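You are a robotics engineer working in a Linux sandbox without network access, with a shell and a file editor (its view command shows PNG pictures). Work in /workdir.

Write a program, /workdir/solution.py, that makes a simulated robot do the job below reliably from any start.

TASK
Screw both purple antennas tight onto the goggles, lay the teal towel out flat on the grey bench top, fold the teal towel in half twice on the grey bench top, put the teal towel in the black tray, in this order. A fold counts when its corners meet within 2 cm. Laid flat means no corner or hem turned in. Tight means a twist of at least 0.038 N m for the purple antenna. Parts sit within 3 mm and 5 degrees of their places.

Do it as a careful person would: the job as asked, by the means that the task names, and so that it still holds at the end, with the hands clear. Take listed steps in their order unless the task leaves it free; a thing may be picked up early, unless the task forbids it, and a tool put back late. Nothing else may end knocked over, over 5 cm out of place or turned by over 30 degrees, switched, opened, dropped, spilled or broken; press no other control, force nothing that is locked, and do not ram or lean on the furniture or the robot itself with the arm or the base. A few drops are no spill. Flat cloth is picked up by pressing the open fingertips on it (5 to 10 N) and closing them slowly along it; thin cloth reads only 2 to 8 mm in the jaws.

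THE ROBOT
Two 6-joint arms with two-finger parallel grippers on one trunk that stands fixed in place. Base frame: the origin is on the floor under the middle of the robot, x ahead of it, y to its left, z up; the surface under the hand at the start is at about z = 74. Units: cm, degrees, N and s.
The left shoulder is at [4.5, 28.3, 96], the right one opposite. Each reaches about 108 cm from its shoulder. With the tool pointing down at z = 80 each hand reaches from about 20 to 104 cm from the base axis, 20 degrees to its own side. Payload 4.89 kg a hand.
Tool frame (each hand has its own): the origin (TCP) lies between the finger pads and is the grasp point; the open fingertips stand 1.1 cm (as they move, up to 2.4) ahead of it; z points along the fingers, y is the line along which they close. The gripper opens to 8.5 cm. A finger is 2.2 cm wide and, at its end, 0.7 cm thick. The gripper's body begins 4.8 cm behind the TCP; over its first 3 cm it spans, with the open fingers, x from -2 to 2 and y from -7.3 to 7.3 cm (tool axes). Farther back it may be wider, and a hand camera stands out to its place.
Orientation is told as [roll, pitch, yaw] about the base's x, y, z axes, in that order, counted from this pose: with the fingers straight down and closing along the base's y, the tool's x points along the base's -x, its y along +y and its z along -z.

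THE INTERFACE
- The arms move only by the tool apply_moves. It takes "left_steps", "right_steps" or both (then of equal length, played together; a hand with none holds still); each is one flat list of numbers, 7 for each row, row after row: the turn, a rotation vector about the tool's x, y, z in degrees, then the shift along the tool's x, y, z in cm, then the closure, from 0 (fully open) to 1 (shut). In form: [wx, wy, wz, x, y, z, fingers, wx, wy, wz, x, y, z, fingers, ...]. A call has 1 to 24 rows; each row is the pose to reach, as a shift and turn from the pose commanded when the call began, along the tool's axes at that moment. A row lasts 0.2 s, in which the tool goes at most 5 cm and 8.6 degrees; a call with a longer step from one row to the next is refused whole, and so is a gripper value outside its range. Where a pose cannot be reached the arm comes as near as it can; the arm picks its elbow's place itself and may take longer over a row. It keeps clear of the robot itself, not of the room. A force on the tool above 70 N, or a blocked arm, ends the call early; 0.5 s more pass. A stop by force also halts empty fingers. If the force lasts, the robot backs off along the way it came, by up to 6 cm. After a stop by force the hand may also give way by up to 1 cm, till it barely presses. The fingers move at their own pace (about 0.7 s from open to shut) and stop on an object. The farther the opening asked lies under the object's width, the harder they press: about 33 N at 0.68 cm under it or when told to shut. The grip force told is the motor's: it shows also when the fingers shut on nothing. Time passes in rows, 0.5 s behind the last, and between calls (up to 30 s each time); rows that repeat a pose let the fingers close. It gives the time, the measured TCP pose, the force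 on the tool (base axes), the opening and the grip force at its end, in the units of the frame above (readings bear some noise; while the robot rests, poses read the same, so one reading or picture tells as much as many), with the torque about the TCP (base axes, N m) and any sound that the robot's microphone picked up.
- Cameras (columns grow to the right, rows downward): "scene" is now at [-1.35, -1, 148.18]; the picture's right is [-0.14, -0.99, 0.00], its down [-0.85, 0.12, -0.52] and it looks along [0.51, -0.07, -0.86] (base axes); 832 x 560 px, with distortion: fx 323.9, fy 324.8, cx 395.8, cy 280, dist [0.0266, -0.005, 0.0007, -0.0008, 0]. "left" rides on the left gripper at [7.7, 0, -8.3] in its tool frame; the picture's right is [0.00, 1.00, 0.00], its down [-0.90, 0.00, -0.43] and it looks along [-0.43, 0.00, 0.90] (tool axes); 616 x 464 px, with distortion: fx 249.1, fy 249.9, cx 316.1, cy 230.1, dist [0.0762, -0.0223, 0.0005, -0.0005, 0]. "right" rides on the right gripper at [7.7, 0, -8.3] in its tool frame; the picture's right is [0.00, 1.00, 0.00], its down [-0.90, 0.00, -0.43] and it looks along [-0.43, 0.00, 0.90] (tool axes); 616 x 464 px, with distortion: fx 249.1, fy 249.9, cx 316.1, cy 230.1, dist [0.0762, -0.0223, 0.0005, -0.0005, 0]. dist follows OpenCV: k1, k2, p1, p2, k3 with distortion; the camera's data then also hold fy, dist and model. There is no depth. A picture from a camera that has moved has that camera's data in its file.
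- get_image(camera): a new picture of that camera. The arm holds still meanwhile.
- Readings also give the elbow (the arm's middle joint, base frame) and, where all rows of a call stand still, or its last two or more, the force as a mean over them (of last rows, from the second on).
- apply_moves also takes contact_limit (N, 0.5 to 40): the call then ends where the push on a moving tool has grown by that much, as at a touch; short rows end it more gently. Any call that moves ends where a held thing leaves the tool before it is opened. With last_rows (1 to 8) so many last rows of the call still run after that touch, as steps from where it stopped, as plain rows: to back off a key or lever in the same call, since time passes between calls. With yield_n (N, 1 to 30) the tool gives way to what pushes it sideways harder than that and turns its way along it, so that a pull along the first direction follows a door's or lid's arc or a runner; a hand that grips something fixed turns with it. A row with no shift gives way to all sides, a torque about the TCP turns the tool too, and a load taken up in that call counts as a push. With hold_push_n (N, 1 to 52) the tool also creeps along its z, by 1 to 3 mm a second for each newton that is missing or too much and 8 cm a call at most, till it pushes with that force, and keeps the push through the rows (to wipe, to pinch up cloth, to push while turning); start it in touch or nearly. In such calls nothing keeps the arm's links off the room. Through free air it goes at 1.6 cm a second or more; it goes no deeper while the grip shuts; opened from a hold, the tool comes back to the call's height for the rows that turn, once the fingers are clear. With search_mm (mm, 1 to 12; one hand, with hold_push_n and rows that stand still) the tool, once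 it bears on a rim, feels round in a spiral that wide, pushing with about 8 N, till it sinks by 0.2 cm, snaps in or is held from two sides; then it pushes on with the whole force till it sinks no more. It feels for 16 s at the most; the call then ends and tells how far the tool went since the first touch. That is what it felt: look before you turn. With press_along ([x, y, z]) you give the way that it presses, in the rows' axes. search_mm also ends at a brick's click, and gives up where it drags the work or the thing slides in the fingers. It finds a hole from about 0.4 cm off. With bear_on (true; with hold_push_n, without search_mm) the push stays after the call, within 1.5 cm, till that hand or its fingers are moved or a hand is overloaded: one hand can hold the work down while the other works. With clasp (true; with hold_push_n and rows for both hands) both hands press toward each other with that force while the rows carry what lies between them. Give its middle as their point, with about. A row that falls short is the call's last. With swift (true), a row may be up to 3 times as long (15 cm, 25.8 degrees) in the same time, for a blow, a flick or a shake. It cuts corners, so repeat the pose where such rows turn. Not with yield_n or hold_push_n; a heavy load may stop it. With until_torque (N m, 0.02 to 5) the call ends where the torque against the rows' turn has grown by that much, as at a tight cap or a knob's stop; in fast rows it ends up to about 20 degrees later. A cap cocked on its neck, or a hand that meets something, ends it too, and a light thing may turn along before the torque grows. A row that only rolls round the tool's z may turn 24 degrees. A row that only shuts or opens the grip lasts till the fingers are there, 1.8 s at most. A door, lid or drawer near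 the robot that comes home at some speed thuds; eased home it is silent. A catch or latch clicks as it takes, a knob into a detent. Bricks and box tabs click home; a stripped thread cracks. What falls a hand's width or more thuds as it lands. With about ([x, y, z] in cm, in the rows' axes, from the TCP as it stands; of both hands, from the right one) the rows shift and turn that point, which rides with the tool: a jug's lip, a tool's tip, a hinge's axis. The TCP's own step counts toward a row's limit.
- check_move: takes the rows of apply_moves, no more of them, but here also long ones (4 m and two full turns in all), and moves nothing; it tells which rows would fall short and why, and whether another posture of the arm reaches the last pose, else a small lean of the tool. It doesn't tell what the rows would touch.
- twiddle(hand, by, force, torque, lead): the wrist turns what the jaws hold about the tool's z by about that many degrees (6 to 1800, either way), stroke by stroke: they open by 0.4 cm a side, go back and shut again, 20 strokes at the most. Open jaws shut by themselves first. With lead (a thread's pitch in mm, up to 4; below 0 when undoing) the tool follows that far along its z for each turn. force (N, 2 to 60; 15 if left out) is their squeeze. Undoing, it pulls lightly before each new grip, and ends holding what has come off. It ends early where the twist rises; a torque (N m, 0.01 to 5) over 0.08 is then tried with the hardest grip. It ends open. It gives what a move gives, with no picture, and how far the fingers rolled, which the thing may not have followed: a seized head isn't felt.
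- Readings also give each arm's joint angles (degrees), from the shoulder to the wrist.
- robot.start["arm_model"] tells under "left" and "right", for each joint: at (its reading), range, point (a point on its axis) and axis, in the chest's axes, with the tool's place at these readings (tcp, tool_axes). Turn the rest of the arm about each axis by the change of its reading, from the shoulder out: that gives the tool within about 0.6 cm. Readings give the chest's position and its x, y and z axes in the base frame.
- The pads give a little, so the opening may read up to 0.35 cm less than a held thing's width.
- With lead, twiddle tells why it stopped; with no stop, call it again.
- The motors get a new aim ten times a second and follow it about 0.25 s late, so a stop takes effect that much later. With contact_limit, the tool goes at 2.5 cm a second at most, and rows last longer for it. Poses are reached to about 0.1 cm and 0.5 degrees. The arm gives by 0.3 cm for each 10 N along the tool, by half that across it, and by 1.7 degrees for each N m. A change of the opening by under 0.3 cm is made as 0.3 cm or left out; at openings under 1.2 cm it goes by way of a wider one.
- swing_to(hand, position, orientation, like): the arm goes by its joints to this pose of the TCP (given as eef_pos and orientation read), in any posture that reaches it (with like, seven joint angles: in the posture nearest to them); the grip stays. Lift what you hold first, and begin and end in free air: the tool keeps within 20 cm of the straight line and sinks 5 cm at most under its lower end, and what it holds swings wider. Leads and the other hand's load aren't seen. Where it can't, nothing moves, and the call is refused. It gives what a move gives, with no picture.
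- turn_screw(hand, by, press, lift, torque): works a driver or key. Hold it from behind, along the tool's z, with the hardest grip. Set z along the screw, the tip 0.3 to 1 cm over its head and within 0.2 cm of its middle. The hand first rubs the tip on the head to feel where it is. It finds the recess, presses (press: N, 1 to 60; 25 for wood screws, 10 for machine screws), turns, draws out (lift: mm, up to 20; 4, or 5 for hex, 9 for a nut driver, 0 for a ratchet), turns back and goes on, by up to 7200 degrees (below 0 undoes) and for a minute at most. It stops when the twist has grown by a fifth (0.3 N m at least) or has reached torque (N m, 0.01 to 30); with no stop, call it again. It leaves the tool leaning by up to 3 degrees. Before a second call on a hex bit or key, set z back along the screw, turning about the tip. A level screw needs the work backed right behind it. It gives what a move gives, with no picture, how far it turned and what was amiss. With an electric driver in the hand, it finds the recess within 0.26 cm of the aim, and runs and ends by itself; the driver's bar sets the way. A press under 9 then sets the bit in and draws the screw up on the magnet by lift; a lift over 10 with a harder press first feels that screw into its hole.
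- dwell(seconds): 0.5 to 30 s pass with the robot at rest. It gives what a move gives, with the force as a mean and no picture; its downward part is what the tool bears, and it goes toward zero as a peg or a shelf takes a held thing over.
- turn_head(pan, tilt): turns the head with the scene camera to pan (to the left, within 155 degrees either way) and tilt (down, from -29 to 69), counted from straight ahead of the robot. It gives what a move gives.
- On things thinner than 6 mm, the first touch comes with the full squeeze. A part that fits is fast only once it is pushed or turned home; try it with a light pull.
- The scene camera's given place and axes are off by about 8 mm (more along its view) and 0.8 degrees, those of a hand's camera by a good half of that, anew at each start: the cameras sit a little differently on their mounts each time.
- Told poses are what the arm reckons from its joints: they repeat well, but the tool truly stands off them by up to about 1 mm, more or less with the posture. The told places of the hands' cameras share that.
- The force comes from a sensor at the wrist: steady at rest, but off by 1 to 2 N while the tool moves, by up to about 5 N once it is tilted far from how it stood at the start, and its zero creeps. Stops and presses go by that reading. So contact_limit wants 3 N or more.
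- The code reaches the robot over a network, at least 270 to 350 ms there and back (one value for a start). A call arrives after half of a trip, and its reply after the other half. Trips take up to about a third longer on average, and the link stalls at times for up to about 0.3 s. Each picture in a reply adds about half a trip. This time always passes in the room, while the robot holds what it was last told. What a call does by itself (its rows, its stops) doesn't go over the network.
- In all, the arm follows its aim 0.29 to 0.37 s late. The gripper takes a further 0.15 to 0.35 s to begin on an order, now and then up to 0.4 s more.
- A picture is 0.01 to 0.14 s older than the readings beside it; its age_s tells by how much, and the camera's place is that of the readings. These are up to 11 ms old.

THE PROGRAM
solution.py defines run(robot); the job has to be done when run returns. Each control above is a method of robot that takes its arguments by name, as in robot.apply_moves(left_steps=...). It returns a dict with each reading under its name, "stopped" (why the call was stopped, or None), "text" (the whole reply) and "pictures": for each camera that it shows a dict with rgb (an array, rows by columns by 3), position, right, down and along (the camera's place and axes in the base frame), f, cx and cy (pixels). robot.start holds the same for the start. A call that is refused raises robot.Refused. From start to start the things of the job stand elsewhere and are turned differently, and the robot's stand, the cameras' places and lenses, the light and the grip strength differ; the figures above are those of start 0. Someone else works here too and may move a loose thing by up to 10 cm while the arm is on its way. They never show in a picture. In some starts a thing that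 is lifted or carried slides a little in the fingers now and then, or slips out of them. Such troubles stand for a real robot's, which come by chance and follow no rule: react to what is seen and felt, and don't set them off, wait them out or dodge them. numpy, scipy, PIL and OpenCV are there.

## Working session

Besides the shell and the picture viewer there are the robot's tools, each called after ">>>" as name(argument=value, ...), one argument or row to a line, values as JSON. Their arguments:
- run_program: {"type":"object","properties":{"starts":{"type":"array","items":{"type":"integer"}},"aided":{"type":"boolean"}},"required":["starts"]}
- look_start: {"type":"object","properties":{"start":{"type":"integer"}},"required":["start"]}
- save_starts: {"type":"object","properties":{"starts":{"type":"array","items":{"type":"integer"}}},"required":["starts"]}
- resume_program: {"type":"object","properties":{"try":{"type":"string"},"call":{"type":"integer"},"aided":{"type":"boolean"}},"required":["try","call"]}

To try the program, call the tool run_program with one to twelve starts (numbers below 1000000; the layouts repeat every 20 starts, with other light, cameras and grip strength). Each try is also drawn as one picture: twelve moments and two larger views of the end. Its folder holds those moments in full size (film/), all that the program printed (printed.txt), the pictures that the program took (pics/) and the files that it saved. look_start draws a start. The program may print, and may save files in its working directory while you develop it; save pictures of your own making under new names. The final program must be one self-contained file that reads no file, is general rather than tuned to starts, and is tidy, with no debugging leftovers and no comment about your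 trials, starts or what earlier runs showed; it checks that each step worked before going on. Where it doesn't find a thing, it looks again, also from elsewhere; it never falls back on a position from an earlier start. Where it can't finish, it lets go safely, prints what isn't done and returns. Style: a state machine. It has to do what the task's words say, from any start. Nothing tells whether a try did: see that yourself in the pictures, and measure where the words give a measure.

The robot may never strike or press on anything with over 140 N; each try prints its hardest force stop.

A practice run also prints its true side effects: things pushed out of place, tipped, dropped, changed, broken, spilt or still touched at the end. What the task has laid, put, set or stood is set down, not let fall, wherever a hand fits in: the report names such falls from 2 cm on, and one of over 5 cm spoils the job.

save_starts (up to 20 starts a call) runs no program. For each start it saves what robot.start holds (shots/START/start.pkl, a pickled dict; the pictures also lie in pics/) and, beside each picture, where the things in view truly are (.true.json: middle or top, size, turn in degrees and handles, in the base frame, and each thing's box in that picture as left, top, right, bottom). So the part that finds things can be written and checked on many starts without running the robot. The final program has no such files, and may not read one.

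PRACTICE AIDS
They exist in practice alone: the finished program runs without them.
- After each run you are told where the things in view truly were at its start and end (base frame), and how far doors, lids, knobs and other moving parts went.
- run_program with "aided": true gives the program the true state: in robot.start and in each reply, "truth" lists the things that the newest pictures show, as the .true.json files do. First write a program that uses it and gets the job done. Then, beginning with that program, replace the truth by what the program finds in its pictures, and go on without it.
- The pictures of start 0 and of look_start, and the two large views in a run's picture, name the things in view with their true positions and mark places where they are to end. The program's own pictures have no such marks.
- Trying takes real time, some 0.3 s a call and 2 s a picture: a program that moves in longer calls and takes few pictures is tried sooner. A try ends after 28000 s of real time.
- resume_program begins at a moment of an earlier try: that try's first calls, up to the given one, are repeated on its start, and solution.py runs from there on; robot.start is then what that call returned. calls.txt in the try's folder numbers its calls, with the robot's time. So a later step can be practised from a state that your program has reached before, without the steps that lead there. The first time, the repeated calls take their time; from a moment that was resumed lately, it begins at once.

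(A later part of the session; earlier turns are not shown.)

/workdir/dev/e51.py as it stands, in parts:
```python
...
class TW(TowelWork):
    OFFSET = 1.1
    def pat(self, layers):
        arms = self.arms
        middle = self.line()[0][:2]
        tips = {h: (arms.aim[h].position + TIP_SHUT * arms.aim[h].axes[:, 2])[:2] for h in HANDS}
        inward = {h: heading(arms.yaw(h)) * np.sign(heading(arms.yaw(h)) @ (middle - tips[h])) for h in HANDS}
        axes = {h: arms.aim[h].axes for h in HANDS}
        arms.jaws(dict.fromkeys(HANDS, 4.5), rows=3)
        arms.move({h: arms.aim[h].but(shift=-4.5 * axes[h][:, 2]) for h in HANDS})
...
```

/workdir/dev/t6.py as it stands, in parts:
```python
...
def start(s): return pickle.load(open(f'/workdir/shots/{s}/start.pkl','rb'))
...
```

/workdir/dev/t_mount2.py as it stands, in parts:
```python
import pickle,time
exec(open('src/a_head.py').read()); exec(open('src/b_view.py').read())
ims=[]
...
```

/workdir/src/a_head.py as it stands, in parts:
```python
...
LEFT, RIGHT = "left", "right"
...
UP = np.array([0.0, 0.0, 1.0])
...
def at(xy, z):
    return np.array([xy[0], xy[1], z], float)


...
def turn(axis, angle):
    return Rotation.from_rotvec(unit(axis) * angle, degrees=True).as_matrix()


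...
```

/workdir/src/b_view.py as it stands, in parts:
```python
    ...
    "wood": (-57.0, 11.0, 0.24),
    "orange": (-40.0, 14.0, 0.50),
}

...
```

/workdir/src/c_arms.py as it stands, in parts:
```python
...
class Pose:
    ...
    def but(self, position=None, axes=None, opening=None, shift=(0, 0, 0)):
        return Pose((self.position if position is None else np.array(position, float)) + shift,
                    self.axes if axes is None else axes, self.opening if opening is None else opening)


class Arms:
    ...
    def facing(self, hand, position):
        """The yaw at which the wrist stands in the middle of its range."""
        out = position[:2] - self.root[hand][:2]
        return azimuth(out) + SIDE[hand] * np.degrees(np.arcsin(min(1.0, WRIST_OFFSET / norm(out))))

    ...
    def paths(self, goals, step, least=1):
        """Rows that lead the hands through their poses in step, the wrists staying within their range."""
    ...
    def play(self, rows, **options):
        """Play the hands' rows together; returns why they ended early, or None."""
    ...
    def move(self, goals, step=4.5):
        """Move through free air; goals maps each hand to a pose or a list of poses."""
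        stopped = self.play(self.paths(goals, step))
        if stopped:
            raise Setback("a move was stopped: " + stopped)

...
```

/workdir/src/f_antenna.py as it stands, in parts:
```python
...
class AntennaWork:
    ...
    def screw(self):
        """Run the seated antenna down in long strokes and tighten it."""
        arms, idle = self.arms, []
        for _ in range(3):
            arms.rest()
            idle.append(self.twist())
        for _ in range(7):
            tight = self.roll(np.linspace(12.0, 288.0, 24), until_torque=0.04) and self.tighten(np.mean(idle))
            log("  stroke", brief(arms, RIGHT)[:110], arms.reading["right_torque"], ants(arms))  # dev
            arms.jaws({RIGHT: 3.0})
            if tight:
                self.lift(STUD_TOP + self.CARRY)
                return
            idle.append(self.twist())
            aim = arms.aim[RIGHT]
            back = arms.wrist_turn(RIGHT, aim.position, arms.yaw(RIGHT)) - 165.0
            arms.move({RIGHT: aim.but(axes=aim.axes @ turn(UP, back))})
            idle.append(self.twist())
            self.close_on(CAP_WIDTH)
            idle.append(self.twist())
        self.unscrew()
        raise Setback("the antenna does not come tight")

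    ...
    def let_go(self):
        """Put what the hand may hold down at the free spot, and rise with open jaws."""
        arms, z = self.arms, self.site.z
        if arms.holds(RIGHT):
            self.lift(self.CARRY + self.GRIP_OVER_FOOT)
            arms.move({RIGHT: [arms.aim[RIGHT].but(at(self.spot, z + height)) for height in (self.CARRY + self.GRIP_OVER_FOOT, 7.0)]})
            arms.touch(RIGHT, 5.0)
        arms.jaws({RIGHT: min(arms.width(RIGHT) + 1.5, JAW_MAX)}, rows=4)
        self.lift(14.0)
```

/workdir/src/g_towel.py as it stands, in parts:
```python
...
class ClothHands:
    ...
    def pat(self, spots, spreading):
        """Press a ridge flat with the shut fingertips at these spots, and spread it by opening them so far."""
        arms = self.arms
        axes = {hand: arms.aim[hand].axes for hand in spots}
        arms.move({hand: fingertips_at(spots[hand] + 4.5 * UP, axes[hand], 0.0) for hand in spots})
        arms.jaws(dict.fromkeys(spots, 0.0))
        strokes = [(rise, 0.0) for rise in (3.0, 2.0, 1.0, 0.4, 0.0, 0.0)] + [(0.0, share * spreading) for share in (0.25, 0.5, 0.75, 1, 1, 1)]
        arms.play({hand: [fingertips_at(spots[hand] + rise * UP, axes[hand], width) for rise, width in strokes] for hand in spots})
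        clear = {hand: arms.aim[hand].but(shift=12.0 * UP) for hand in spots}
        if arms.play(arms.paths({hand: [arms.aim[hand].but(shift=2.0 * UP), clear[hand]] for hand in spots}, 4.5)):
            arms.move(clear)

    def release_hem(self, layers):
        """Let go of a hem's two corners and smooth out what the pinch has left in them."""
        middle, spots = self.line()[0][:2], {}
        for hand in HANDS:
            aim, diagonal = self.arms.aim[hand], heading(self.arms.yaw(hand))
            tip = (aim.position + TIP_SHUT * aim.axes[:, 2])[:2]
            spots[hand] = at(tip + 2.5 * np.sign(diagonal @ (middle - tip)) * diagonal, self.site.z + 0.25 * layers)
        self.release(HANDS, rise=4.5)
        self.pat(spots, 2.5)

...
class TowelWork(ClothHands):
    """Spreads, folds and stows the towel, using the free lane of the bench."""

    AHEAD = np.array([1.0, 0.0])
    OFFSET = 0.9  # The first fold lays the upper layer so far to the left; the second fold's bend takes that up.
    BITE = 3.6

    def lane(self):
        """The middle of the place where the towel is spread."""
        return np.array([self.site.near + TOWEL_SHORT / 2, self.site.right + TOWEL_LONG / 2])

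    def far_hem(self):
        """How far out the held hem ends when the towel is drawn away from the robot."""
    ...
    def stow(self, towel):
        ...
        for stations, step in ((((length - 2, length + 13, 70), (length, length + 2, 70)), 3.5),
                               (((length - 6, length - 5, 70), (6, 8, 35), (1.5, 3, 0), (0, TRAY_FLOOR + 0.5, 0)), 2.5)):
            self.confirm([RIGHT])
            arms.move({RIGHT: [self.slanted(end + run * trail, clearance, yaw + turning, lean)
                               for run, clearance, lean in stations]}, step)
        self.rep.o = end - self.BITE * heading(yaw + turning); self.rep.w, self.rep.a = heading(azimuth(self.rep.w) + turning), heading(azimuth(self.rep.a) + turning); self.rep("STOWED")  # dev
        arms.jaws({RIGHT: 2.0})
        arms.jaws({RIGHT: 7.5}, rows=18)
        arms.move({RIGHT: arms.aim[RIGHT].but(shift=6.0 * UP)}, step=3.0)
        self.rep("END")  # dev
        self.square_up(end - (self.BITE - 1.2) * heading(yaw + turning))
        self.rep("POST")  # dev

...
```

```bash
cd /workdir; grep -n -E "STATE|SETBACK|STOP" runs/068_start108/log.txt | cut -c1-420 | head -50
```

```text
1:STATE prepare t 1
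4:STOP stopped in row 12 (right hand): the force on the tool changed by as much as was asked; the commanded pose now lies on the row's line, as far t: 26.4 | left_eef_pos: [41.97, 49.99, 104.0] | left_orientation: [0.0, 0.0, 0.0] | left_ft_force: [0.1, 0.0, 0.7] | left_torque: [-0.01, 0.01, 0.0] | left_gripper_width: 8.51 | left_grasp_force: 0.1 | left_joint angles: [-33.9, -19.3, 0.0, 121.0, 101.6, 90.0, -33.8] | le
5:STATE choose_antenna t 28
6:STATE examine t 28
8:STATE fetch t 35
11:STOP stopped in row 7 (right hand): the force on the tool changed by as much as was asked; the commanded pose now lies on the row's line, as far  t: 57.9 | left_eef_pos: [41.97, 49.99, 104.0] | left_orientation: [0.0, 0.0, 0.0] | left_ft_force: [0.1, -0.1, 0.7] | left_torque: [0.01, 0.02, 0.01] | left_gripper_width: 8.51 | left_grasp_force: 0.1 | left_joint angles: [-33.9, -19.3, 0.0, 121.0, 101.6, 90.0, -33.8] | 
13:STATE examine t 64
15:STATE stand t 69
17:STOP stopped in row 8 (right hand): the force on the tool changed by as much as was asked; the commanded pose now lies on the row's line, as far  t: 88.9 | left_eef_pos: [41.97, 49.99, 104.0] | left_orientation: [0.0, 0.0, 0.0] | left_ft_force: [0.5, -0.2, 0.5] | left_torque: [0.04, 0.06, 0.0] | left_gripper_width: 8.51 | left_grasp_force: 0.0 | left_joint angles: [-33.9, -19.3, 0.0, 121.0, 101.6, 90.0, -33.8] | l
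19:STATE examine t 94
21:STATE seat t 100
24:SETBACK the antenna has slid in the fingers t 118.6 [41.97, 49.99, 104.0] [0.0, 0.0, 0.0] F [0.2, -0.4, 0.8] w 8.51 gf 0.0  t 118.6 [47.34, -19.93, 89.22] [-0.1, -0.1, 176.0] F [0.2, 0.1, -0.5] w 1.68 gf 26.6  [([47.4, -19.9, 86.5], 89.0, 0), ([59.4, -23.6, 75.4], 4.0, 106), ([43.9, -14.5, 76.6], 91.0, 0)] ([[50.4, 6.2, 74.3], [44.9, -5.7, 74.4], [57.4, -6.0, 78.8], [44.0, 16.4, 74.3]], 0.24, 81.0)
25:STATE recover t 119
26:STOP the arm fell short t: 124.3 | left_eef_pos: [41.98, 49.99, 103.99] | left_orientation: [0.0, 0.0, 0.0] | left_ft_force: [-0.4, 0.1, 1.1] | left_torque: [-0.01, -0.05, 0.0] | left_gripper_width: 8.51 | left_grasp_force: 0.2 | left_joint angles: [-33.9, -19.3, 0.0, 121.0, 101.6, 90.0, -33.8] | left_elbow: [-5.32, 33.58, 136.11] | right_eef_pos: [73.16, -28.68, 89.48] | right_orientation: [-0.1, 0.0, 175.5] | ri
27:SETBACK a move was stopped: the arm fell short t 124.3 [41.98, 49.99, 103.99] [0.0, 0.0, 0.0] F [-0.4, 0.1, 1.1] w 8.51 gf 0.2  t 124.3 [73.16, -28.68, 89.48] [-0.1, 0.0, 175.5] F [-0.3, -0.3, -0.3] w 1.68 gf 26.4  [([73.3, -28.7, 86.8], 88.0, 0), ([59.4, -23.6, 75.4], 4.0, 106), ([43.9, -14.5, 76.6], 91.0, 0)] ([[50.4, 6.2, 74.3], [44.9, -5.7, 74.4], [57.4, -6.0, 78.8], [44.0, 16.4, 74.3]], 0.24, 81.0)
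28:STATE recover t 124
29:STOP stopped in row 12 (right hand): the force on the tool changed by as much as was asked; the commanded pose now lies on the row's line, as far t: 132.9 | left_eef_pos: [41.97, 49.99, 104.0] | left_orientation: [0.0, 0.0, 0.0] | left_ft_force: [-0.3, 0.4, 1.2] | left_torque: [-0.07, -0.04, 0.0] | left_gripper_width: 8.51 | left_grasp_force: 0.1 | left_joint angles: [-33.9, -19.3, 0.0, 121.0, 101.6, 90.0, -33.8] 
30:STATE survey t 137
31:STATE choose_antenna t 154
32:STATE examine t 154
34:STATE seat t 162
38:STOP stopped in row 9 (right hand): the force on the tool changed by as much as was asked; the commanded pose now lies on the row's line, as far  t: 187.3 | left_eef_pos: [41.97, 50.0, 104.0] | left_orientation: [0.0, 0.0, 0.0] | left_ft_force: [0.6, 0.2, 1.1] | left_torque: [-0.05, 0.11, 0.01] | left_gripper_width: 8.51 | left_grasp_force: 0.0 | left_joint angles: [-33.9, -19.3, 0.0, 121.0, 101.6, 90.0, -33.9] | 
40:STATE tighten t 190
47:STOP stopped in row 20 (right hand): the torque grew by the amount asked; the commanded pose is now the measured one t: 246.6 | left_eef_pos: [41.96, 50.0, 104.0] | left_orientation: [0.0, 0.0, 0.0] | left_ft_force: [0.5, 0.1, 0.9] | left_torque: [-0.03, 0.08, 0.01] | left_gripper_width: 8.51 | left_grasp_force: 0.0 | left_joint angles: [-33.9, -19.3, 0.0, 121.0, 101.6, 90.0, -33.9] | left_elbow: [-5.32, 33.58, 13
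50:STATE survey t 253
51:STATE choose_antenna t 259
52:STATE examine t 259
54:STATE fetch t 266
57:STOP stopped in row 7 (right hand): the force on the tool changed by as much as was asked; the commanded pose now lies on the row's line, as far  t: 287.1 | left_eef_pos: [41.96, 50.0, 104.0] | left_orientation: [0.0, 0.0, 0.0] | left_ft_force: [0.2, 0.2, 1.2] | left_torque: [-0.04, 0.03, 0.01] | left_gripper_width: 8.51 | left_grasp_force: 0.1 | left_joint angles: [-33.9, -19.3, 0.0, 121.0, 101.6, 90.0, -33.9] | 
59:STATE examine t 293
61:STATE stand t 299
63:STOP stopped in row 8 (right hand): the force on the tool changed by as much as was asked; the commanded pose now lies on the row's line, as far  t: 320.7 | left_eef_pos: [41.97, 50.0, 104.0] | left_orientation: [0.0, 0.0, 0.0] | left_ft_force: [0.0, 0.1, 1.2] | left_torque: [-0.01, 0.0, 0.0] | left_gripper_width: 8.51 | left_grasp_force: 0.1 | left_joint angles: [-33.9, -19.3, 0.0, 121.0, 101.6, 90.0, -33.9] | le
65:STATE examine t 326
67:STATE seat t 332
70:SETBACK the antenna has slid in the fingers t 352.6 [41.97, 49.98, 104.0] [0.0, 0.0, 0.0] F [0.2, 0.2, 1.2] w 8.51 gf 0.2  t 352.6 [47.31, -9.03, 89.27] [0.0, -0.1, -171.0] F [0.0, -0.5, -0.1] w 1.63 gf 17.6  [([47.5, -19.9, 80.7], 176.0, 0), ([47.3, -9.0, 86.6], 93.0, 0), ([44.0, -14.4, 76.6], 91.0, 0)] ([[50.4, 6.2, 74.3], [44.9, -5.7, 74.4], [57.4, -6.0, 78.8], [44.0, 16.4, 74.3]], 0.24, 81.0)
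71:STATE recover t 353
72:STOP the arm fell short t: 358.1 | left_eef_pos: [41.97, 49.99, 104.0] | left_orientation: [0.0, 0.0, 0.0] | left_ft_force: [0.1, -0.2, 1.2] | left_torque: [0.04, 0.01, -0.01] | left_gripper_width: 8.51 | left_grasp_force: 0.0 | left_joint angles: [-33.8, -19.3, 0.0, 120.9, 101.6, 90.0, -33.8] | left_elbow: [-5.32, 33.58, 136.11] | right_eef_pos: [66.19, -14.33, 89.5] | right_orientation: [0.0, 0.0, -171.4] | righ
73:SETBACK a move was stopped: the arm fell short t 358.1 [41.97, 49.99, 104.0] [0.0, 0.0, 0.0] F [0.1, -0.2, 1.2] w 8.51 gf 0.0  t 358.1 [66.19, -14.33, 89.5] [0.0, 0.0, -171.4] F [-0.3, 0.1, -0.4] w 1.63 gf 17.1  [([47.5, -19.9, 80.7], 176.0, 0), ([66.3, -14.3, 86.8], 92.0, 0), ([44.0, -14.4, 76.6], 91.0, 0)] ([[50.4, 6.2, 74.3], [44.9, -5.7, 74.4], [57.4, -6.0, 78.8], [44.0, 16.4, 74.3]], 0.24, 81.0)
74:STATE recover t 358
75:STOP the arm fell short t: 362.2 | left_eef_pos: [41.98, 49.99, 104.0] | left_orientation: [0.0, 0.0, 0.0] | left_ft_force: [-0.2, 0.5, 1.1] | left_torque: [-0.07, -0.01, -0.02] | left_gripper_width: 8.51 | left_grasp_force: 0.0 | left_joint angles: [-33.8, -19.3, 0.0, 121.0, 101.6, 90.0, -33.8] | left_elbow: [-5.32, 33.58, 136.11] | right_eef_pos: [69.05, -15.07, 89.38] | right_orientation: [0.5, -0.1, -172.5] | 
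76:SETBACK a move was stopped: the arm fell short t 362.2 [41.98, 49.99, 104.0] [0.0, 0.0, 0.0] F [-0.2, 0.5, 1.1] w 8.51 gf 0.0  t 362.2 [69.05, -15.07, 89.38] [0.5, -0.1, -172.5] F [-0.2, -0.1, -0.4] w 1.63 gf 17.7  [([47.5, -19.9, 80.7], 176.0, 0), ([69.1, -15.1, 86.7], 91.0, 1), ([44.0, -14.4, 76.6], 91.0, 0)] ([[50.4, 6.2, 74.3], [44.9, -5.7, 74.4], [57.4, -6.0, 78.8], [44.0, 16.4, 74.3]], 0.24, 81.0)
77:STATE recover t 362
78:STOP the arm fell short t: 366.4 | left_eef_pos: [41.96, 49.98, 104.0] | left_orientation: [0.0, 0.0, 0.0] | left_ft_force: [-0.2, 0.2, 1.2] | left_torque: [-0.03, -0.03, -0.01] | left_gripper_width: 8.51 | left_grasp_force: 0.2 | left_joint angles: [-33.8, -19.3, 0.0, 120.9, 101.6, 90.0, -33.8] | left_elbow: [-5.32, 33.58, 136.11] | right_eef_pos: [71.38, -15.73, 89.57] | right_orientation: [0.5, -0.1, -173.4] | 
79:SETBACK a move was stopped: the arm fell short t 366.4 [41.96, 49.98, 104.0] [0.0, 0.0, 0.0] F [-0.2, 0.2, 1.2] w 8.51 gf 0.2  t 366.4 [71.38, -15.73, 89.57] [0.5, -0.1, -173.4] F [-0.1, 0.3, 0.0] w 1.63 gf 17.6  [([47.5, -19.9, 80.7], 176.0, 0), ([71.4, -15.8, 86.9], 90.0, 1), ([44.0, -14.4, 76.6], 91.0, 0)] ([[50.4, 6.2, 74.3], [44.9, -5.7, 74.4], [57.4, -6.0, 78.8], [44.0, 16.4, 74.3]], 0.24, 81.0)
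80:STATE recover t 366
81:STOP stopped in row 12 (right hand): the force on the tool changed by as much as was asked; the commanded pose now lies on the row's line, as far t: 374.2 | left_eef_pos: [41.97, 49.99, 104.0] | left_orientation: [0.0, 0.0, 0.0] | left_ft_force: [-0.2, 0.2, 1.0] | left_torque: [-0.03, -0.03, -0.02] | left_gripper_width: 8.51 | left_grasp_force: 0.1 | left_joint angles: [-33.8, -19.3, 0.0, 120.9, 101.6, 90.0, -33.8
82:STATE survey t 378
83:STATE choose_antenna t 390
84:STATE examine t 390
86:STATE seat t 397
```

```bash
cd /workdir; sed -n '26p;72p' runs/068_start108/log.txt | cut -c1-1200; grep -n -B2 -A3 "124\.3" runs/068_start108/calls.txt | cut -c1-400; python3 - <<'E'
import pickle,glob
s=pickle.load(open(sorted(glob.glob('shots/*/start.pkl'))[0],'rb'))
for j in s['arm_model']['right']['joints'] if 'joints' in s['arm_model']['right'] else s['arm_model']['right'].items(): print(j)
E
```

```text
STOP the arm fell short t: 124.3 | left_eef_pos: [41.98, 49.99, 103.99] | left_orientation: [0.0, 0.0, 0.0] | left_ft_force: [-0.4, 0.1, 1.1] | left_torque: [-0.01, -0.05, 0.0] | left_gripper_width: 8.51 | left_grasp_force: 0.2 | left_joint angles: [-33.9, -19.3, 0.0, 121.0, 101.6, 90.0, -33.8] | left_elbow: [-5.32, 33.58, 136.11] | right_eef_pos: [73.16, -28.68, 89.48] | right_orientation: [-0.1, 0.0, 175.5] | right_ft_force: [-0.3, -0.3, -0.3] | right_torque: [0.04, -0.03, 0.0] | right_gripper_width: 1.68 | right_grasp_force: 26.4 | right_joint angles: [-0.1, 32.0, 0.0, 86.0, 118.0, 89.9, -175.6] | right_elbow: [28.5, -41.29, 132.0] | right hand out of reach, approached as far as the arm can: row 7 (row 7: joint 6 at its end (1 is at the shoulder); short by 1.1 cm and 1.0 degrees) | right joints allow a turn about the tool's z of: [350.0, 0.0] | chest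 position: [0.02, -0.0, 95.99] | chest axes: [[1.0, 0.0, -0.0001], [0.0, 1.0, 0.0], [0.0001, 0.0, 1
STOP the arm fell short t: 358.1 | left_eef_pos: [41.97, 49.99, 104.0] | left_orientation: [0.0, 0.0, 0.0] | left_ft_force: [0.1, -0.2, 1.2] | left_torque: [0.04, 0.01, -0.01] | left_gripper_width: 8.51 | left_grasp_force: 0.0 | left_joint angles: [-33.8, -19.3, 0.0, 120.9, 101.6, 90.0, -33.8] | left_elbow: [-5.32, 33.58, 136.11] | right_eef_pos: [66.19, -14.33, 89.5] | right_orientation: [0.0, 0.0, -171.4] | right_ft_force: [-0.3, 0.1, -0.4] | right_torque: [-0.02, -0.03, 0.0] | right_gripper_width: 1.63 | right_grasp_force: 17.1 | right_joint angles: [13.0, 29.3, 0.0, 90.3, 119.6, 90.0, -175.5] | right_elbow: [26.09, -36.58, 133.11] | right hand out of reach, approached as far as the arm can: row 6 (row 6: joint 6 at its end (1 is at the shoulder); short by 4.1 cm and 1.0 degrees) | right joints allow a turn about the tool's z of: [350.0, 0.0] | chest position: [0.01, -0.0, 95.99] | chest axes: [[1.0, 0.0, 0.0001], [0.0, 1.0, 0.0], [-0.0001, 0.0, 1
63-63 120.8 s dwell
64-64 122.0 s apply_moves
65:65 124.3 s apply_moves
66-66 124.6 s get_image
67-67 126.0 s dwell
68-68 127.2 s apply_moves
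('at', [5.8, -3.62, 0.0, 100.34, 96.69, 90.0, 5.8])
('range', [[-170.0, 170.0], [-95.0, 112.0], [0.0, 0.0], [2.0, 164.0], [-66.0, 273.0], [-170.0, 170.0], [-175.0, 175.0]])
('point', [[6.0, -42.0, 0.0], [4.6, -28.27, 0.0], [4.6, -28.27, 0.0], [3.26, -41.57, 42.42], [41.99, -37.64, 37.83], [40.71, -25.0, 37.83], [50.65, -23.99, 27.82]])
('axis', [[0.0, 0.0, 1.0], [-0.1011, 0.9949, 0.0], [0.0, 0.0, 0.0], [-0.1011, 0.9949, 0.0], [0.1011, -0.9949, 0.0], [-0.9949, -0.1011, 0.0005], [-0.0005, 0.0, -1.0]])
('slides', [False, False, False, False, False, False, False])
('tcp', [50.64, -23.99, 13.62])
('tool_axes', [[-1.0, 0.0, 0.0005], [0.0, 1.0, 0.0], [-0.0005, 0.0, -1.0]])
```

```bash
cd /workdir; python3 - <<'E'
import re
p='src/g_towel.py'; s=open(p).read()
s=s.replace("OFFSET = 0.9 ","OFFSET = 1.1 ")
old=s[s.index("        clear = {hand: arms.aim[hand].but(shift=12.0 * UP) for hand in spots}"):s.index("    def release_hem")]
s=s.replace(old,'''        self.rise(spots)

    def rise(self, hands):
        """Lift the open hands well clear; cloth that drops off them on the way is no setback."""
        arms = self.arms
        clear = {hand: arms.aim[hand].but(shift=12.0 * UP) for hand in hands}
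        if arms.play(arms.paths({hand: [arms.aim[hand].but(shift=2.0 * UP), clear[hand]] for hand in hands}, 4.5)):
            arms.move(clear)

''')
i=s.index("        arms.move({RIGHT: arms.aim[RIGHT].but(shift=6.0 * UP)}, step=3.0)\n        self.rep(\"END\")")
s=s[:i]+'''        self.rise([RIGHT])
        self.rep("END")  # dev
'''
open(p,'w').write(s)
p='src/f_antenna.py'; s=open(p).read()
old="""            arms.move({RIGHT: [arms.aim[RIGHT].but(at(self.spot, z + height)) for height in (self.CARRY + self.GRIP_OVER_FOOT, 7.0)]})
"""
new="""            aim = arms.aim[RIGHT]
            axes = turn(UP, arms.facing(RIGHT, self.spot) - arms.facing(RIGHT, aim.position)) @ aim.axes
            arms.move({RIGHT: [aim.but(at(self.spot, z + height), axes) for height in (self.CARRY + self.GRIP_OVER_FOOT, 7.0)]})
"""
assert old in s
open(p,'w').write(s.replace(old,new))
p='src/b_view.py'; s=open(p).read()
s=s.replace('    "orange": (-40.0, 14.0, 0.50),\n','')
open(p,'w').write(s)
E
grep -n "orange" src/*; for d in runs/068_start*; do echo $d; grep -E "^(FOLD2|SGRIP|STOWED|END|POST)" $d/log.txt | cut -c1-130; ls $d/pics | tail -3 | tr '\n' ' '; echo; done
```

```text
runs/068_start100
FOLD2 C(-0.0 -0.6 0.3) D(-0.1 -0.7 0.9) B(-1.8 -1.7 0.7) A(-2.3 0.2 2.6) max 2.4 (0.27, 78.3) F 1.3
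SGRIP C(-1.4 -0.3 2.7) D(-1.1 -0.1 3.5) B(-2.0 -0.3 2.8) A(-2.6 0.2 6.5) max 1.6 (0.22, 81.6) F 0.6
STOWED C(-1.0 0.6 0.6) D(-0.2 1.3 1.4) B(-1.0 1.0 1.8) A(-2.1 1.6 5.1) max 2.0 (0.21, 80.1) F 0.9
END C(-0.1 1.4 0.7) D(0.1 1.9 1.3) B(-0.7 1.0 1.4) A(-0.8 2.5 4.7) max 1.5 (0.23, 78.8) F 1.4
POST C(-0.4 1.1 0.7) D(-0.2 1.4 1.3) B(-0.9 0.5 1.6) A(-1.0 2.2 4.3) max 1.7 (0.24, 78.3) F 1.7
344_right.png 345_right.json 345_right.png 
runs/068_start101
FOLD2 C(-0.4 -0.6 0.3) D(0.1 -0.2 0.8) B(0.8 -0.5 1.8) A(-0.4 0.0 2.8) max 1.3 (0.28, 78.0) F 1.2
SGRIP C(-0.5 0.6 2.8) D(-1.1 0.0 4.7) B(0.9 1.2 6.0) A(-1.4 1.0 7.4) max 2.4 (0.22, 82.4) F 1.3
STOWED C(-1.9 0.1 0.7) D(-2.0 -0.3 2.5) B(0.4 0.9 3.9) A(-1.9 1.2 5.9) max 2.6 (0.21, 81.3) F 0.9
END C(-1.5 0.5 0.7) D(-0.3 1.7 0.8) B(1.1 1.8 1.5) A(-0.2 2.4 3.4) max 2.9 (0.25, 78.4) F 1.0
POST C(-1.7 0.0 0.7) D(-0.7 1.1 0.8) B(0.7 1.1 1.2) A(-0.3 1.6 2.9) max 2.6 (0.25, 78.4) F 0.6
354_right.png 355_right.json 355_right.png 
runs/068_start102
FOLD2 C(-0.3 -0.4 0.3) D(0.1 -0.1 1.1) B(0.5 -0.2 1.7) A(-0.3 -0.1 2.3) max 0.9 (0.27, 77.2) F 1.2
SGRIP C(-0.5 0.4 2.7) D(-0.5 0.2 5.3) B(0.1 1.1 5.4) A(-1.2 0.4 6.8) max 1.4 (0.22, 82.0) F 0.5
STOWED C(-0.6 0.2 0.9) D(-0.8 -0.4 2.9) B(-0.2 0.5 3.2) A(-1.0 0.9 5.2) max 1.3 (0.21, 80.4) F 1.0
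END C(0.2 1.8 0.7) D(0.6 1.3 2.0) B(1.3 1.9 3.0) A(0.2 1.7 3.6) max 1.1 (0.23, 79.3) F 1.0
POST C(0.2 2.0 0.7) D(0.6 1.4 1.8) B(1.4 2.2 2.8) A(0.1 1.5 3.3) max 1.5 (0.23, 78.9) F 0.8
353_right.png 354_right.json 354_right.png 
runs/068_start103
FOLD2 C(-0.2 -0.5 0.3) D(0.0 -0.2 0.8) B(0.3 -0.5 1.9) A(-1.3 -0.3 2.6) max 1.6 (0.26, 77.5) F 1.3
SGRIP C(-0.7 0.5 3.6) D(-1.5 -0.2 4.6) B(-0.4 1.2 7.0) A(-1.7 0.5 6.7) max 1.8 (0.22, 81.6) F 0.3
STOWED C(-0.6 1.0 0.9) D(-1.0 0.1 2.8) B(-0.3 0.8 5.1) A(-1.9 1.2 5.4) max 1.6 (0.23, 80.1) F 0.7
END C(-1.9 -0.4 0.7) D(-1.0 0.4 1.5) B(-0.8 0.1 3.0) A(-1.7 0.1 3.6) max 1.2 (0.24, 78.6) F 1.0
POST C(-1.5 -0.1 0.7) D(-0.7 0.6 1.6) B(-0.4 0.4 3.2) A(-1.3 0.4 3.8) max 1.2 (0.25, 78.3) F 0.7
389_right.png 390_right.json 390_right.png 
runs/068_start104
FOLD2 C(-0.1 -0.7 0.3) D(-0.4 -1.1 0.8) B(-1.1 -2.1 1.1) A(-1.8 0.9 2.4) max 3.1 (0.27, 78.4) F 1.3
SGRIP C(-1.1 -0.3 3.5) D(-0.7 0.1 5.0) B(-1.6 -1.1 5.5) A(-3.1 1.6 8.4) max 3.1 (0.21, 82.8) F 0.9
STOWED C(-0.2 0.8 1.7) D(0.4 1.4 3.3) B(-0.7 0.7 4.2) A(-20.0 6.0 2.9) max 20.9 (0.21, 79.7) F 1.4
END C(-0.9 -0.1 1.5) D(-0.3 0.3 2.7) B(-0.0 0.7 3.7) A(-20.3 5.9 3.0) max 21.0 (0.24, 79.7) F 0.6
POST C(-0.9 -0.1 1.5) D(-0.1 0.5 2.7) B(-0.0 0.7 4.2) A(-20.3 5.9 3.0) max 21.0 (0.24, 79.7) F 1.3
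FOLD2 C(-0.1 -0.6 0.3) D(0.0 -0.2 0.8) B(0.4 -0.5 1.4) A(-1.3 -0.5 2.5) max 1.7 (0.27, 77.4) F 1.6
SGRIP C(-0.2 0.5 2.9) D(-1.1 -0.2 4.3) B(-0.7 0.4 6.7) A(-2.1 1.0 6.3) max 2.0 (0.22, 81.5) F 0.9
STOWED C(-0.3 0.8 0.9) D(-1.0 0.2 2.3) B(-1.2 0.0 4.4) A(-2.4 1.7 4.9) max 2.3 (0.21, 80.4) F 0.7
END C(0.4 1.7 0.7) D(0.2 2.4 1.7) B(0.5 2.4 3.1) A(-0.9 2.2 3.6) max 1.4 (0.24, 78.0) F 0.6
POST C(0.1 1.4 0.7) D(0.2 2.3 1.4) B(0.8 2.6 2.5) A(-0.9 2.0 3.2) max 1.8 (0.25, 77.9) F 0.9
600_right.png 601_right.json 601_right.png 
runs/068_start105
FOLD2 C(-0.2 -0.5 0.3) D(0.1 -0.3 0.8) B(-0.4 -0.6 1.2) A(-2.1 -0.2 2.2) max 2.1 (0.27, 77.2) F 1.6
SGRIP C(-0.2 0.7 3.3) D(-1.1 -0.2 5.0) B(-1.2 0.0 5.8) A(-2.1 1.4 6.9) max 2.1 (0.22, 82.4) F 0.9
STOWED C(0.1 0.8 1.2) D(-1.2 -0.0 3.5) B(-1.0 0.3 4.3) A(-2.6 2.0 5.9) max 3.0 (0.21, 81.0) F 0.5
END C(1.0 2.3 1.2) D(1.0 2.5 2.0) B(0.8 2.2 2.8) A(-0.8 2.9 4.0) max 1.9 (0.23, 79.8) F 0.7
POST C(0.9 1.7 0.7) D(1.1 2.6 1.1) B(1.0 2.2 2.0) A(-0.4 3.0 3.1) max 1.8 (0.23, 79.4) F 0.6
408_right.png 409_right.json 409_right.png 
runs/068_start106
FOLD2 C(-0.2 -0.3 0.3) D(0.3 -0.0 0.7) B(0.7 -0.0 1.1) A(-1.3 0.2 2.2) max 2.0 (0.28, 77.0) F 1.0
SGRIP C(-0.6 0.2 3.7) D(-1.0 0.6 5.5) B(0.2 1.0 5.5) A(-1.7 1.3 7.1) max 1.9 (0.22, 81.7) F 1.1
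STOWED C(-0.1 0.5 1.7) D(-0.3 0.5 3.0) B(0.0 0.6 4.0) A(-2.2 1.5 5.3) max 2.4 (0.21, 80.0) F 1.0
END C(-0.4 0.2 1.3) D(-0.6 0.7 2.2) B(-0.2 0.8 2.6) A(-1.4 1.2 4.6) max 1.4 (0.23, 79.2) F 1.2
POST C(0.3 1.1 1.1) D(0.1 1.5 1.8) B(0.4 1.6 2.3) A(-0.8 1.8 4.2) max 1.3 (0.24, 78.5) F 0.6
338_right.png 339_right.json 339_right.png 
runs/068_start107
FOLD2 C(-0.5 -0.8 0.3) D(-0.2 -0.4 0.6) B(0.2 -0.8 1.1) A(-1.2 0.4 2.7) max 1.8 (0.27, 78.0) F 1.4
SGRIP C(-0.2 0.3 2.9) D(-0.7 -0.3 4.1) B(-0.2 -0.5 5.7) A(-1.7 0.9 7.0) max 2.1 (0.22, 82.1) F 0.6
STOWED C(-0.7 0.0 0.7) D(-0.7 -0.2 2.3) B(-0.2 -0.5 3.7) A(-1.7 1.5 5.7) max 2.5 (0.23, 80.9) F 0.8
END C(-0.9 -0.1 0.7) D(0.7 2.5 0.7) B(1.7 2.2 2.6) A(0.3 2.6 3.9) max 3.5 (0.26, 78.7) F 0.7
POST C(-0.7 0.2 0.7) D(0.7 2.5 1.0) B(1.4 2.4 1.3) A(0.2 2.2 3.6) max 3.0 (0.26, 78.5) F 0.9
474_right.png 475_right.json 475_right.png 
runs/068_start108
FOLD2 C(-0.0 -0.2 0.5) D(-0.4 -0.4 1.0) B(2.8 0.3 0.3) A(-1.3 0.1 2.3) max 4.1 (0.28, 77.2) F 2.0
FOLD2 C(-0.2 -0.5 0.3) D(0.3 0.2 0.6) B(0.5 -0.2 2.0) A(-0.2 -0.1 2.4) max 0.8 (0.27, 77.4) F 0.9
SGRIP C(-0.5 1.3 2.7) D(-0.2 0.4 3.9) B(1.0 1.4 5.5) A(-0.9 0.7 6.8) max 2.0 (0.21, 82.4) F 1.9
STOWED C(-0.8 0.4 1.1) D(-0.3 -0.1 2.4) B(-0.1 0.1 4.4) A(-1.9 0.1 5.5) max 1.8 (0.21, 81.4) F 1.7
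END C(-0.1 0.8 0.7) D(0.6 1.3 0.7) B(1.5 1.8 2.3) A(0.2 1.2 3.9) max 1.9 (0.26, 78.8) F 1.0
POST C(-0.5 0.2 0.7) D(0.1 0.6 0.7) B(1.2 1.3 1.4) A(0.0 0.6 3.0) max 2.0 (0.25, 78.0) F 1.1
561_right.png 562_right.json 562_right.png 
runs/068_start109
FOLD2 C(-0.3 -0.6 0.4) D(-0.0 -0.3 1.5) B(0.2 -0.4 2.1) A(-1.0 0.3 2.6) max 1.3 (0.27, 77.3) F 1.2
SGRIP C(-0.6 0.7 3.3) D(-1.2 -0.0 4.2) B(-0.4 0.7 5.0) A(-1.6 0.3 7.9) max 1.3 (0.21, 82.2) F 1.2
STOWED C(-0.6 0.6 2.0) D(-1.0 0.4 3.1) B(-0.5 0.6 3.6) A(-1.5 0.9 6.9) max 1.0 (0.21, 81.0) F 1.1
END C(-0.0 1.8 0.7) D(0.4 2.0 2.7) B(1.2 2.4 4.2) A(-0.3 1.5 5.4) max 1.7 (0.25, 79.5) F 1.1
POST C(0.1 1.9 0.7) D(0.2 1.9 2.6) B(1.1 2.2 4.0) A(-0.1 1.6 5.2) max 1.3 (0.24, 79.4) F 1.2
359_right.png 360_right.json 360_right.png 
runs/068_start110
FOLD2 C(0.0 -0.4 0.3) D(0.1 -0.0 1.5) B(0.2 -0.2 2.1) A(-1.0 0.5 2.5) max 1.4 (0.27, 77.3) F 0.8
SGRIP C(-0.7 0.3 4.0) D(-0.5 0.4 5.2) B(-0.4 0.6 5.7) A(-1.7 0.5 7.6) max 1.3 (0.21, 82.3) F 0.5
STOWED C(-0.8 0.3 2.5) D(-0.3 0.6 3.2) B(-0.6 0.4 4.2) A(-1.7 0.7 6.4) max 1.4 (0.21, 80.7) F 0.7
END C(0.4 2.2 0.7) D(0.8 2.1 2.0) B(0.9 1.9 2.6) A(0.2 1.8 3.4) max 0.7 (0.24, 78.5) F 0.8
POST C(0.3 2.0 0.7) D(0.5 1.7 1.8) B(0.6 1.7 2.5) A(-0.0 1.5 3.6) max 0.6 (0.24, 78.5) F 0.4
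335_right.png 336_right.json 336_right.png 
runs/068_start111
FOLD2 C(-0.3 -0.6 0.3) D(-0.4 -0.6 0.9) B(-0.1 -1.1 1.3) A(-2.3 -0.3 3.3) max 2.3 (0.27, 77.5) F 1.2
SGRIP C(-0.5 -0.2 2.8) D(-1.1 -0.3 4.9) B(-0.9 -0.2 5.6) A(-2.5 1.1 7.1) max 2.3 (0.21, 82.1) F 1.2
STOWED C(-1.9 0.1 0.6) D(-0.8 0.7 2.9) B(-1.2 0.4 3.8) A(-2.8 2.2 5.7) max 2.5 (0.21, 80.8) F 1.2
END C(-0.3 1.9 1.7) D(0.3 2.7 3.1) B(0.4 2.6 3.7) A(-1.9 2.3 5.0) max 2.3 (0.22, 80.1) F 1.2
POST C(-0.2 2.0 1.7) D(0.2 2.7 3.0) B(0.3 2.6 3.6) A(-1.9 2.2 4.8) max 2.2 (0.23, 80.1) F 1.4
420_right.png 421_right.json 421_right.png 
```

```bash
cd /workdir; cat dev/crop.py; cat dev/e53.py; ls runs | sed 's/_start.*//' | uniq -c | tail -22 | tr '\n' ' '; ls runs/068_start100 runs/068_start100/pics | head -20; nproc
```

```text
import cv2,sys,numpy as np,os
# crop.py out cols size files... : crop round the teal blob
out,cols,size=sys.argv[1],int(sys.argv[2]),int(sys.argv[3]); ims=[]
for f in sys.argv[4:]:
    im=cv2.imread(f); b,g,r=[im[...,k].astype(int) for k in range(3)]
    m=((g-r>25)&(b-r>15)).astype(np.uint8); n,l,st,c=cv2.connectedComponentsWithStats(m); k=1+np.argmax(st[1:,4]); x,y,w,h=st[k,:4]; s=max(w,h)//2+12; cx,cy=x+w//2,y+h//2
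    im=cv2.copyMakeBorder(im,400,400,400,400,0)[cy+400-s:cy+400+s,cx+400-s:cx+400+s]; im=cv2.resize(im,(size,size),interpolation=cv2.INTER_CUBIC)
    cv2.putText(im,f.split("_start")[-1].split("/")[0]+":"+os.path.basename(f)[:-4],(3,14),0,0.5,(0,255,255),1); ims.append(im)
while len(ims)%cols: ims.append(ims[0]*0)
cv2.imwrite(out,np.vstack([np.hstack(ims[i:i+cols]) for i in range(0,len(ims),cols)]))
class TW(TowelWork):
    def cycle(self, towel, tray, R):
        arms, site, frame = self.arms, self.site, towel.frame()
        arms.move(self.park(LEFT))
        if tray: site.find_tray_again()
        k = int(np.argmax(frame @ (-1.0, 1.0)))
        short, long = sorted((frame[(k + 1) % 4] - frame[k], frame[k - 1] - frame[k]), key=norm)
        self.rep.o, self.rep.w, self.rep.a = frame[k], -unit(long), unit(short); log("R", tray, R); self.rep("BEFORE")
        fold = R["end"] == "fold"
        inward = -unit(long) if fold else unit(long)
        edge = frame[k] + long * fold + R["a"] * unit(short)
        turning = wrap((site.tray_heading if tray else -90.0) - azimuth(long))
        trail = heading(azimuth(inward) + turning)
        flap, opening = R["flap"], R["flap"] + 1.6
        middle = site.tray if tray else np.array([max(52.0, site.front + 14), min(site.right + 17.0, 18.0)])
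        end = middle - (norm(long) / 2 - flap) * trail + (R["a"] - norm(short) / 2) * heading(azimuth(short) + turning)
        yaw = arms.easier_yaw(RIGHT, edge, azimuth(inward) + 90.0, end, turning)
        axes = attitude(yaw, 9.0, azimuth(inward))
        arms.move({RIGHT: [arms.upright(RIGHT, at(edge, site.z + 24.0), yaw, opening), fingertips_at(at(edge + inward, site.z + 13.0), axes, opening)]})
        ring = Towel(arms.view(RIGHT), site.z + 1.2).ring - edge
        near = ring[(np.abs(ring @ unit(short)) < 1.5) & (np.abs(ring @ inward) < 4.0)] @ inward
        log("  edge", near.min().round(1), np.median(near).round(1)); edge = edge + np.median(near) * inward
        spots = self.press({RIGHT: edge + (flap - opening / 2) * inward}, {RIGHT: axes}, opening, 0.6, 6.0)
        self.gather(spots, {RIGHT: axes}, opening, inward, 0.15)
        self.rep("SGRIP"); log("  w", arms.width(RIGHT)); self.confirm([RIGHT])
        def pose(place, clearance, lean, turned, width=0.0, order=None):
            return fingertips_at(at(place, site.z + clearance), attitude(yaw + turned, lean, azimuth(inward) + turned), width, order)
        grip, length = edge + flap * inward, norm(long) - flap + 1.0
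        arms.move({RIGHT: [pose(grip + run * inward, clearance, lean, 0.0) for run, clearance, lean in ((2, 8, 9), (6, 15, 5), (10, length + 10, 0))]}, step=3.0)
        self.rep("HANG"); self.confirm([RIGHT])
        floor = TRAY_FLOOR if tray else 0.0
        arms.move({RIGHT: [pose(end + run * trail, clearance, lean, turning) for run, clearance, lean in ((length + 1, length + 10, 0), (length + 1, length + 3, R["lean"]))]}, step=3.5)
        self.confirm([RIGHT]); self.rep("OVER"); arms.view("scene")
        arms.move({RIGHT: [pose(end + run * trail, clearance + floor, lean, turning) for run, clearance, lean in ((length - 6, length - 4, R["lean"]), (3, 4.5, 20), (0, 1.4, 12))]}, step=2.5)
        self.rep.o = middle + turn(UP, turning)[:2, :2] @ (frame[k] - frame.mean(axis=0)); self.rep.w, self.rep.a = heading(azimuth(self.rep.w) + turning), heading(azimuth(self.rep.a) + turning); self.rep("STOWED")
        arms.play({RIGHT: [pose(end - (w - 1.0) / 2 * trail, floor + 1.5 + 0.1 * w, 12, turning, w, min(w + 1.0, opening + 0.4)) for w in (1.0, *np.linspace(1.0, opening + 0.4, 10))]})
        clear = arms.aim[RIGHT].but(shift=14.0 * UP)
        if arms.play(arms.paths({RIGHT: clear}, 3.0)): arms.move({RIGHT: clear})
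        self.rep("END")
        if tray: log("  tray", [(o.get("centre") or o.get("top"), o.get("yaw")) for o in things(arms.reading, "black tray")]); site.find_tray_again()
        return middle
RS = [dict(end="fold", a=7.4, flap=4.2, lean=25), dict(end="loose", a=3.5, flap=3.8, lean=25), dict(end="fold", a=5.5, flap=5.0, lean=25), dict(end="loose", a=7.0, flap=3.8, lean=25)]
def run(robot):
    global P
    V = layout(robot.start)
    P = {}; V = [0, 1, 2, 3, 4, 5, 6, 7, 8, 9, 10, 11, 13, 14, 15, 16, 17, 18, 19, 12].index(V)
    log(P)
    job = Job(robot); job.MOST_SETBACKS = 2
    A, site = job.arms, job.site; W = job.cloth = TW(A, site)
    def prepare():
        for h in HANDS: A.calibrate(h)
        A.move(job.cloth.park(LEFT)); site.survey(); job.antennas = 1; job.undone = list(STEPS[1:])
        job.place = site.teal.mean(axis=0) if len(site.teal) else job.cloth.lane(); log("SITE", site.near, site.right, site.front, job.place)
        return job.inspect
    sp, rt = job.spread, job.retrieve
    def spread(): return sp() if A.reading["t"] < 260 else None
    def retrieve(): return rt() if A.reading["t"] < 140 else None
    def stow():
        towel = job.towel
        try:
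            for n in range(5):
                last = n == 4 or A.reading["t"] > 400
                place = W.cycle(towel, last, RS[(V + n) % 4])
                if last: break
                towel = W.look(place)
                if not towel.lies_quartered(2.0): log("BROKEN"); break
        except Setback as e: log("SETBACK", e)
    job.prepare, job.spread, job.retrieve, job.stow = prepare, spread, retrieve, stow
    try: job.run()
    except Exception as e:
        import traceback; log(traceback.format_exc()); print("EXC", e)
     12 049       1 050       1 051      12 052      12 054      12 055      12 056      12 057       1 058       1 059       1 060       1 061       1 062      12 063      12 064       1 065      12 066      12 067      12 068      12 069      12 070      12 071 runs/068_start100:
calls.txt
film
film.png
log.txt
pics
printed.txt
solution.py

runs/068_start100/pics:
000_left.json
000_left.png
000_right.json
000_right.png
000_scene.json
000_scene.png
003_left.json
003_left.png
005_right.json
005_right.png
2
```

```bash
cd /workdir; python3 dev/crop.py v/t.png 4 400 $(for d in runs/068_start*; do ls $d/pics/*_right.png | tail -1; done)
```

```text
(no output)
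```

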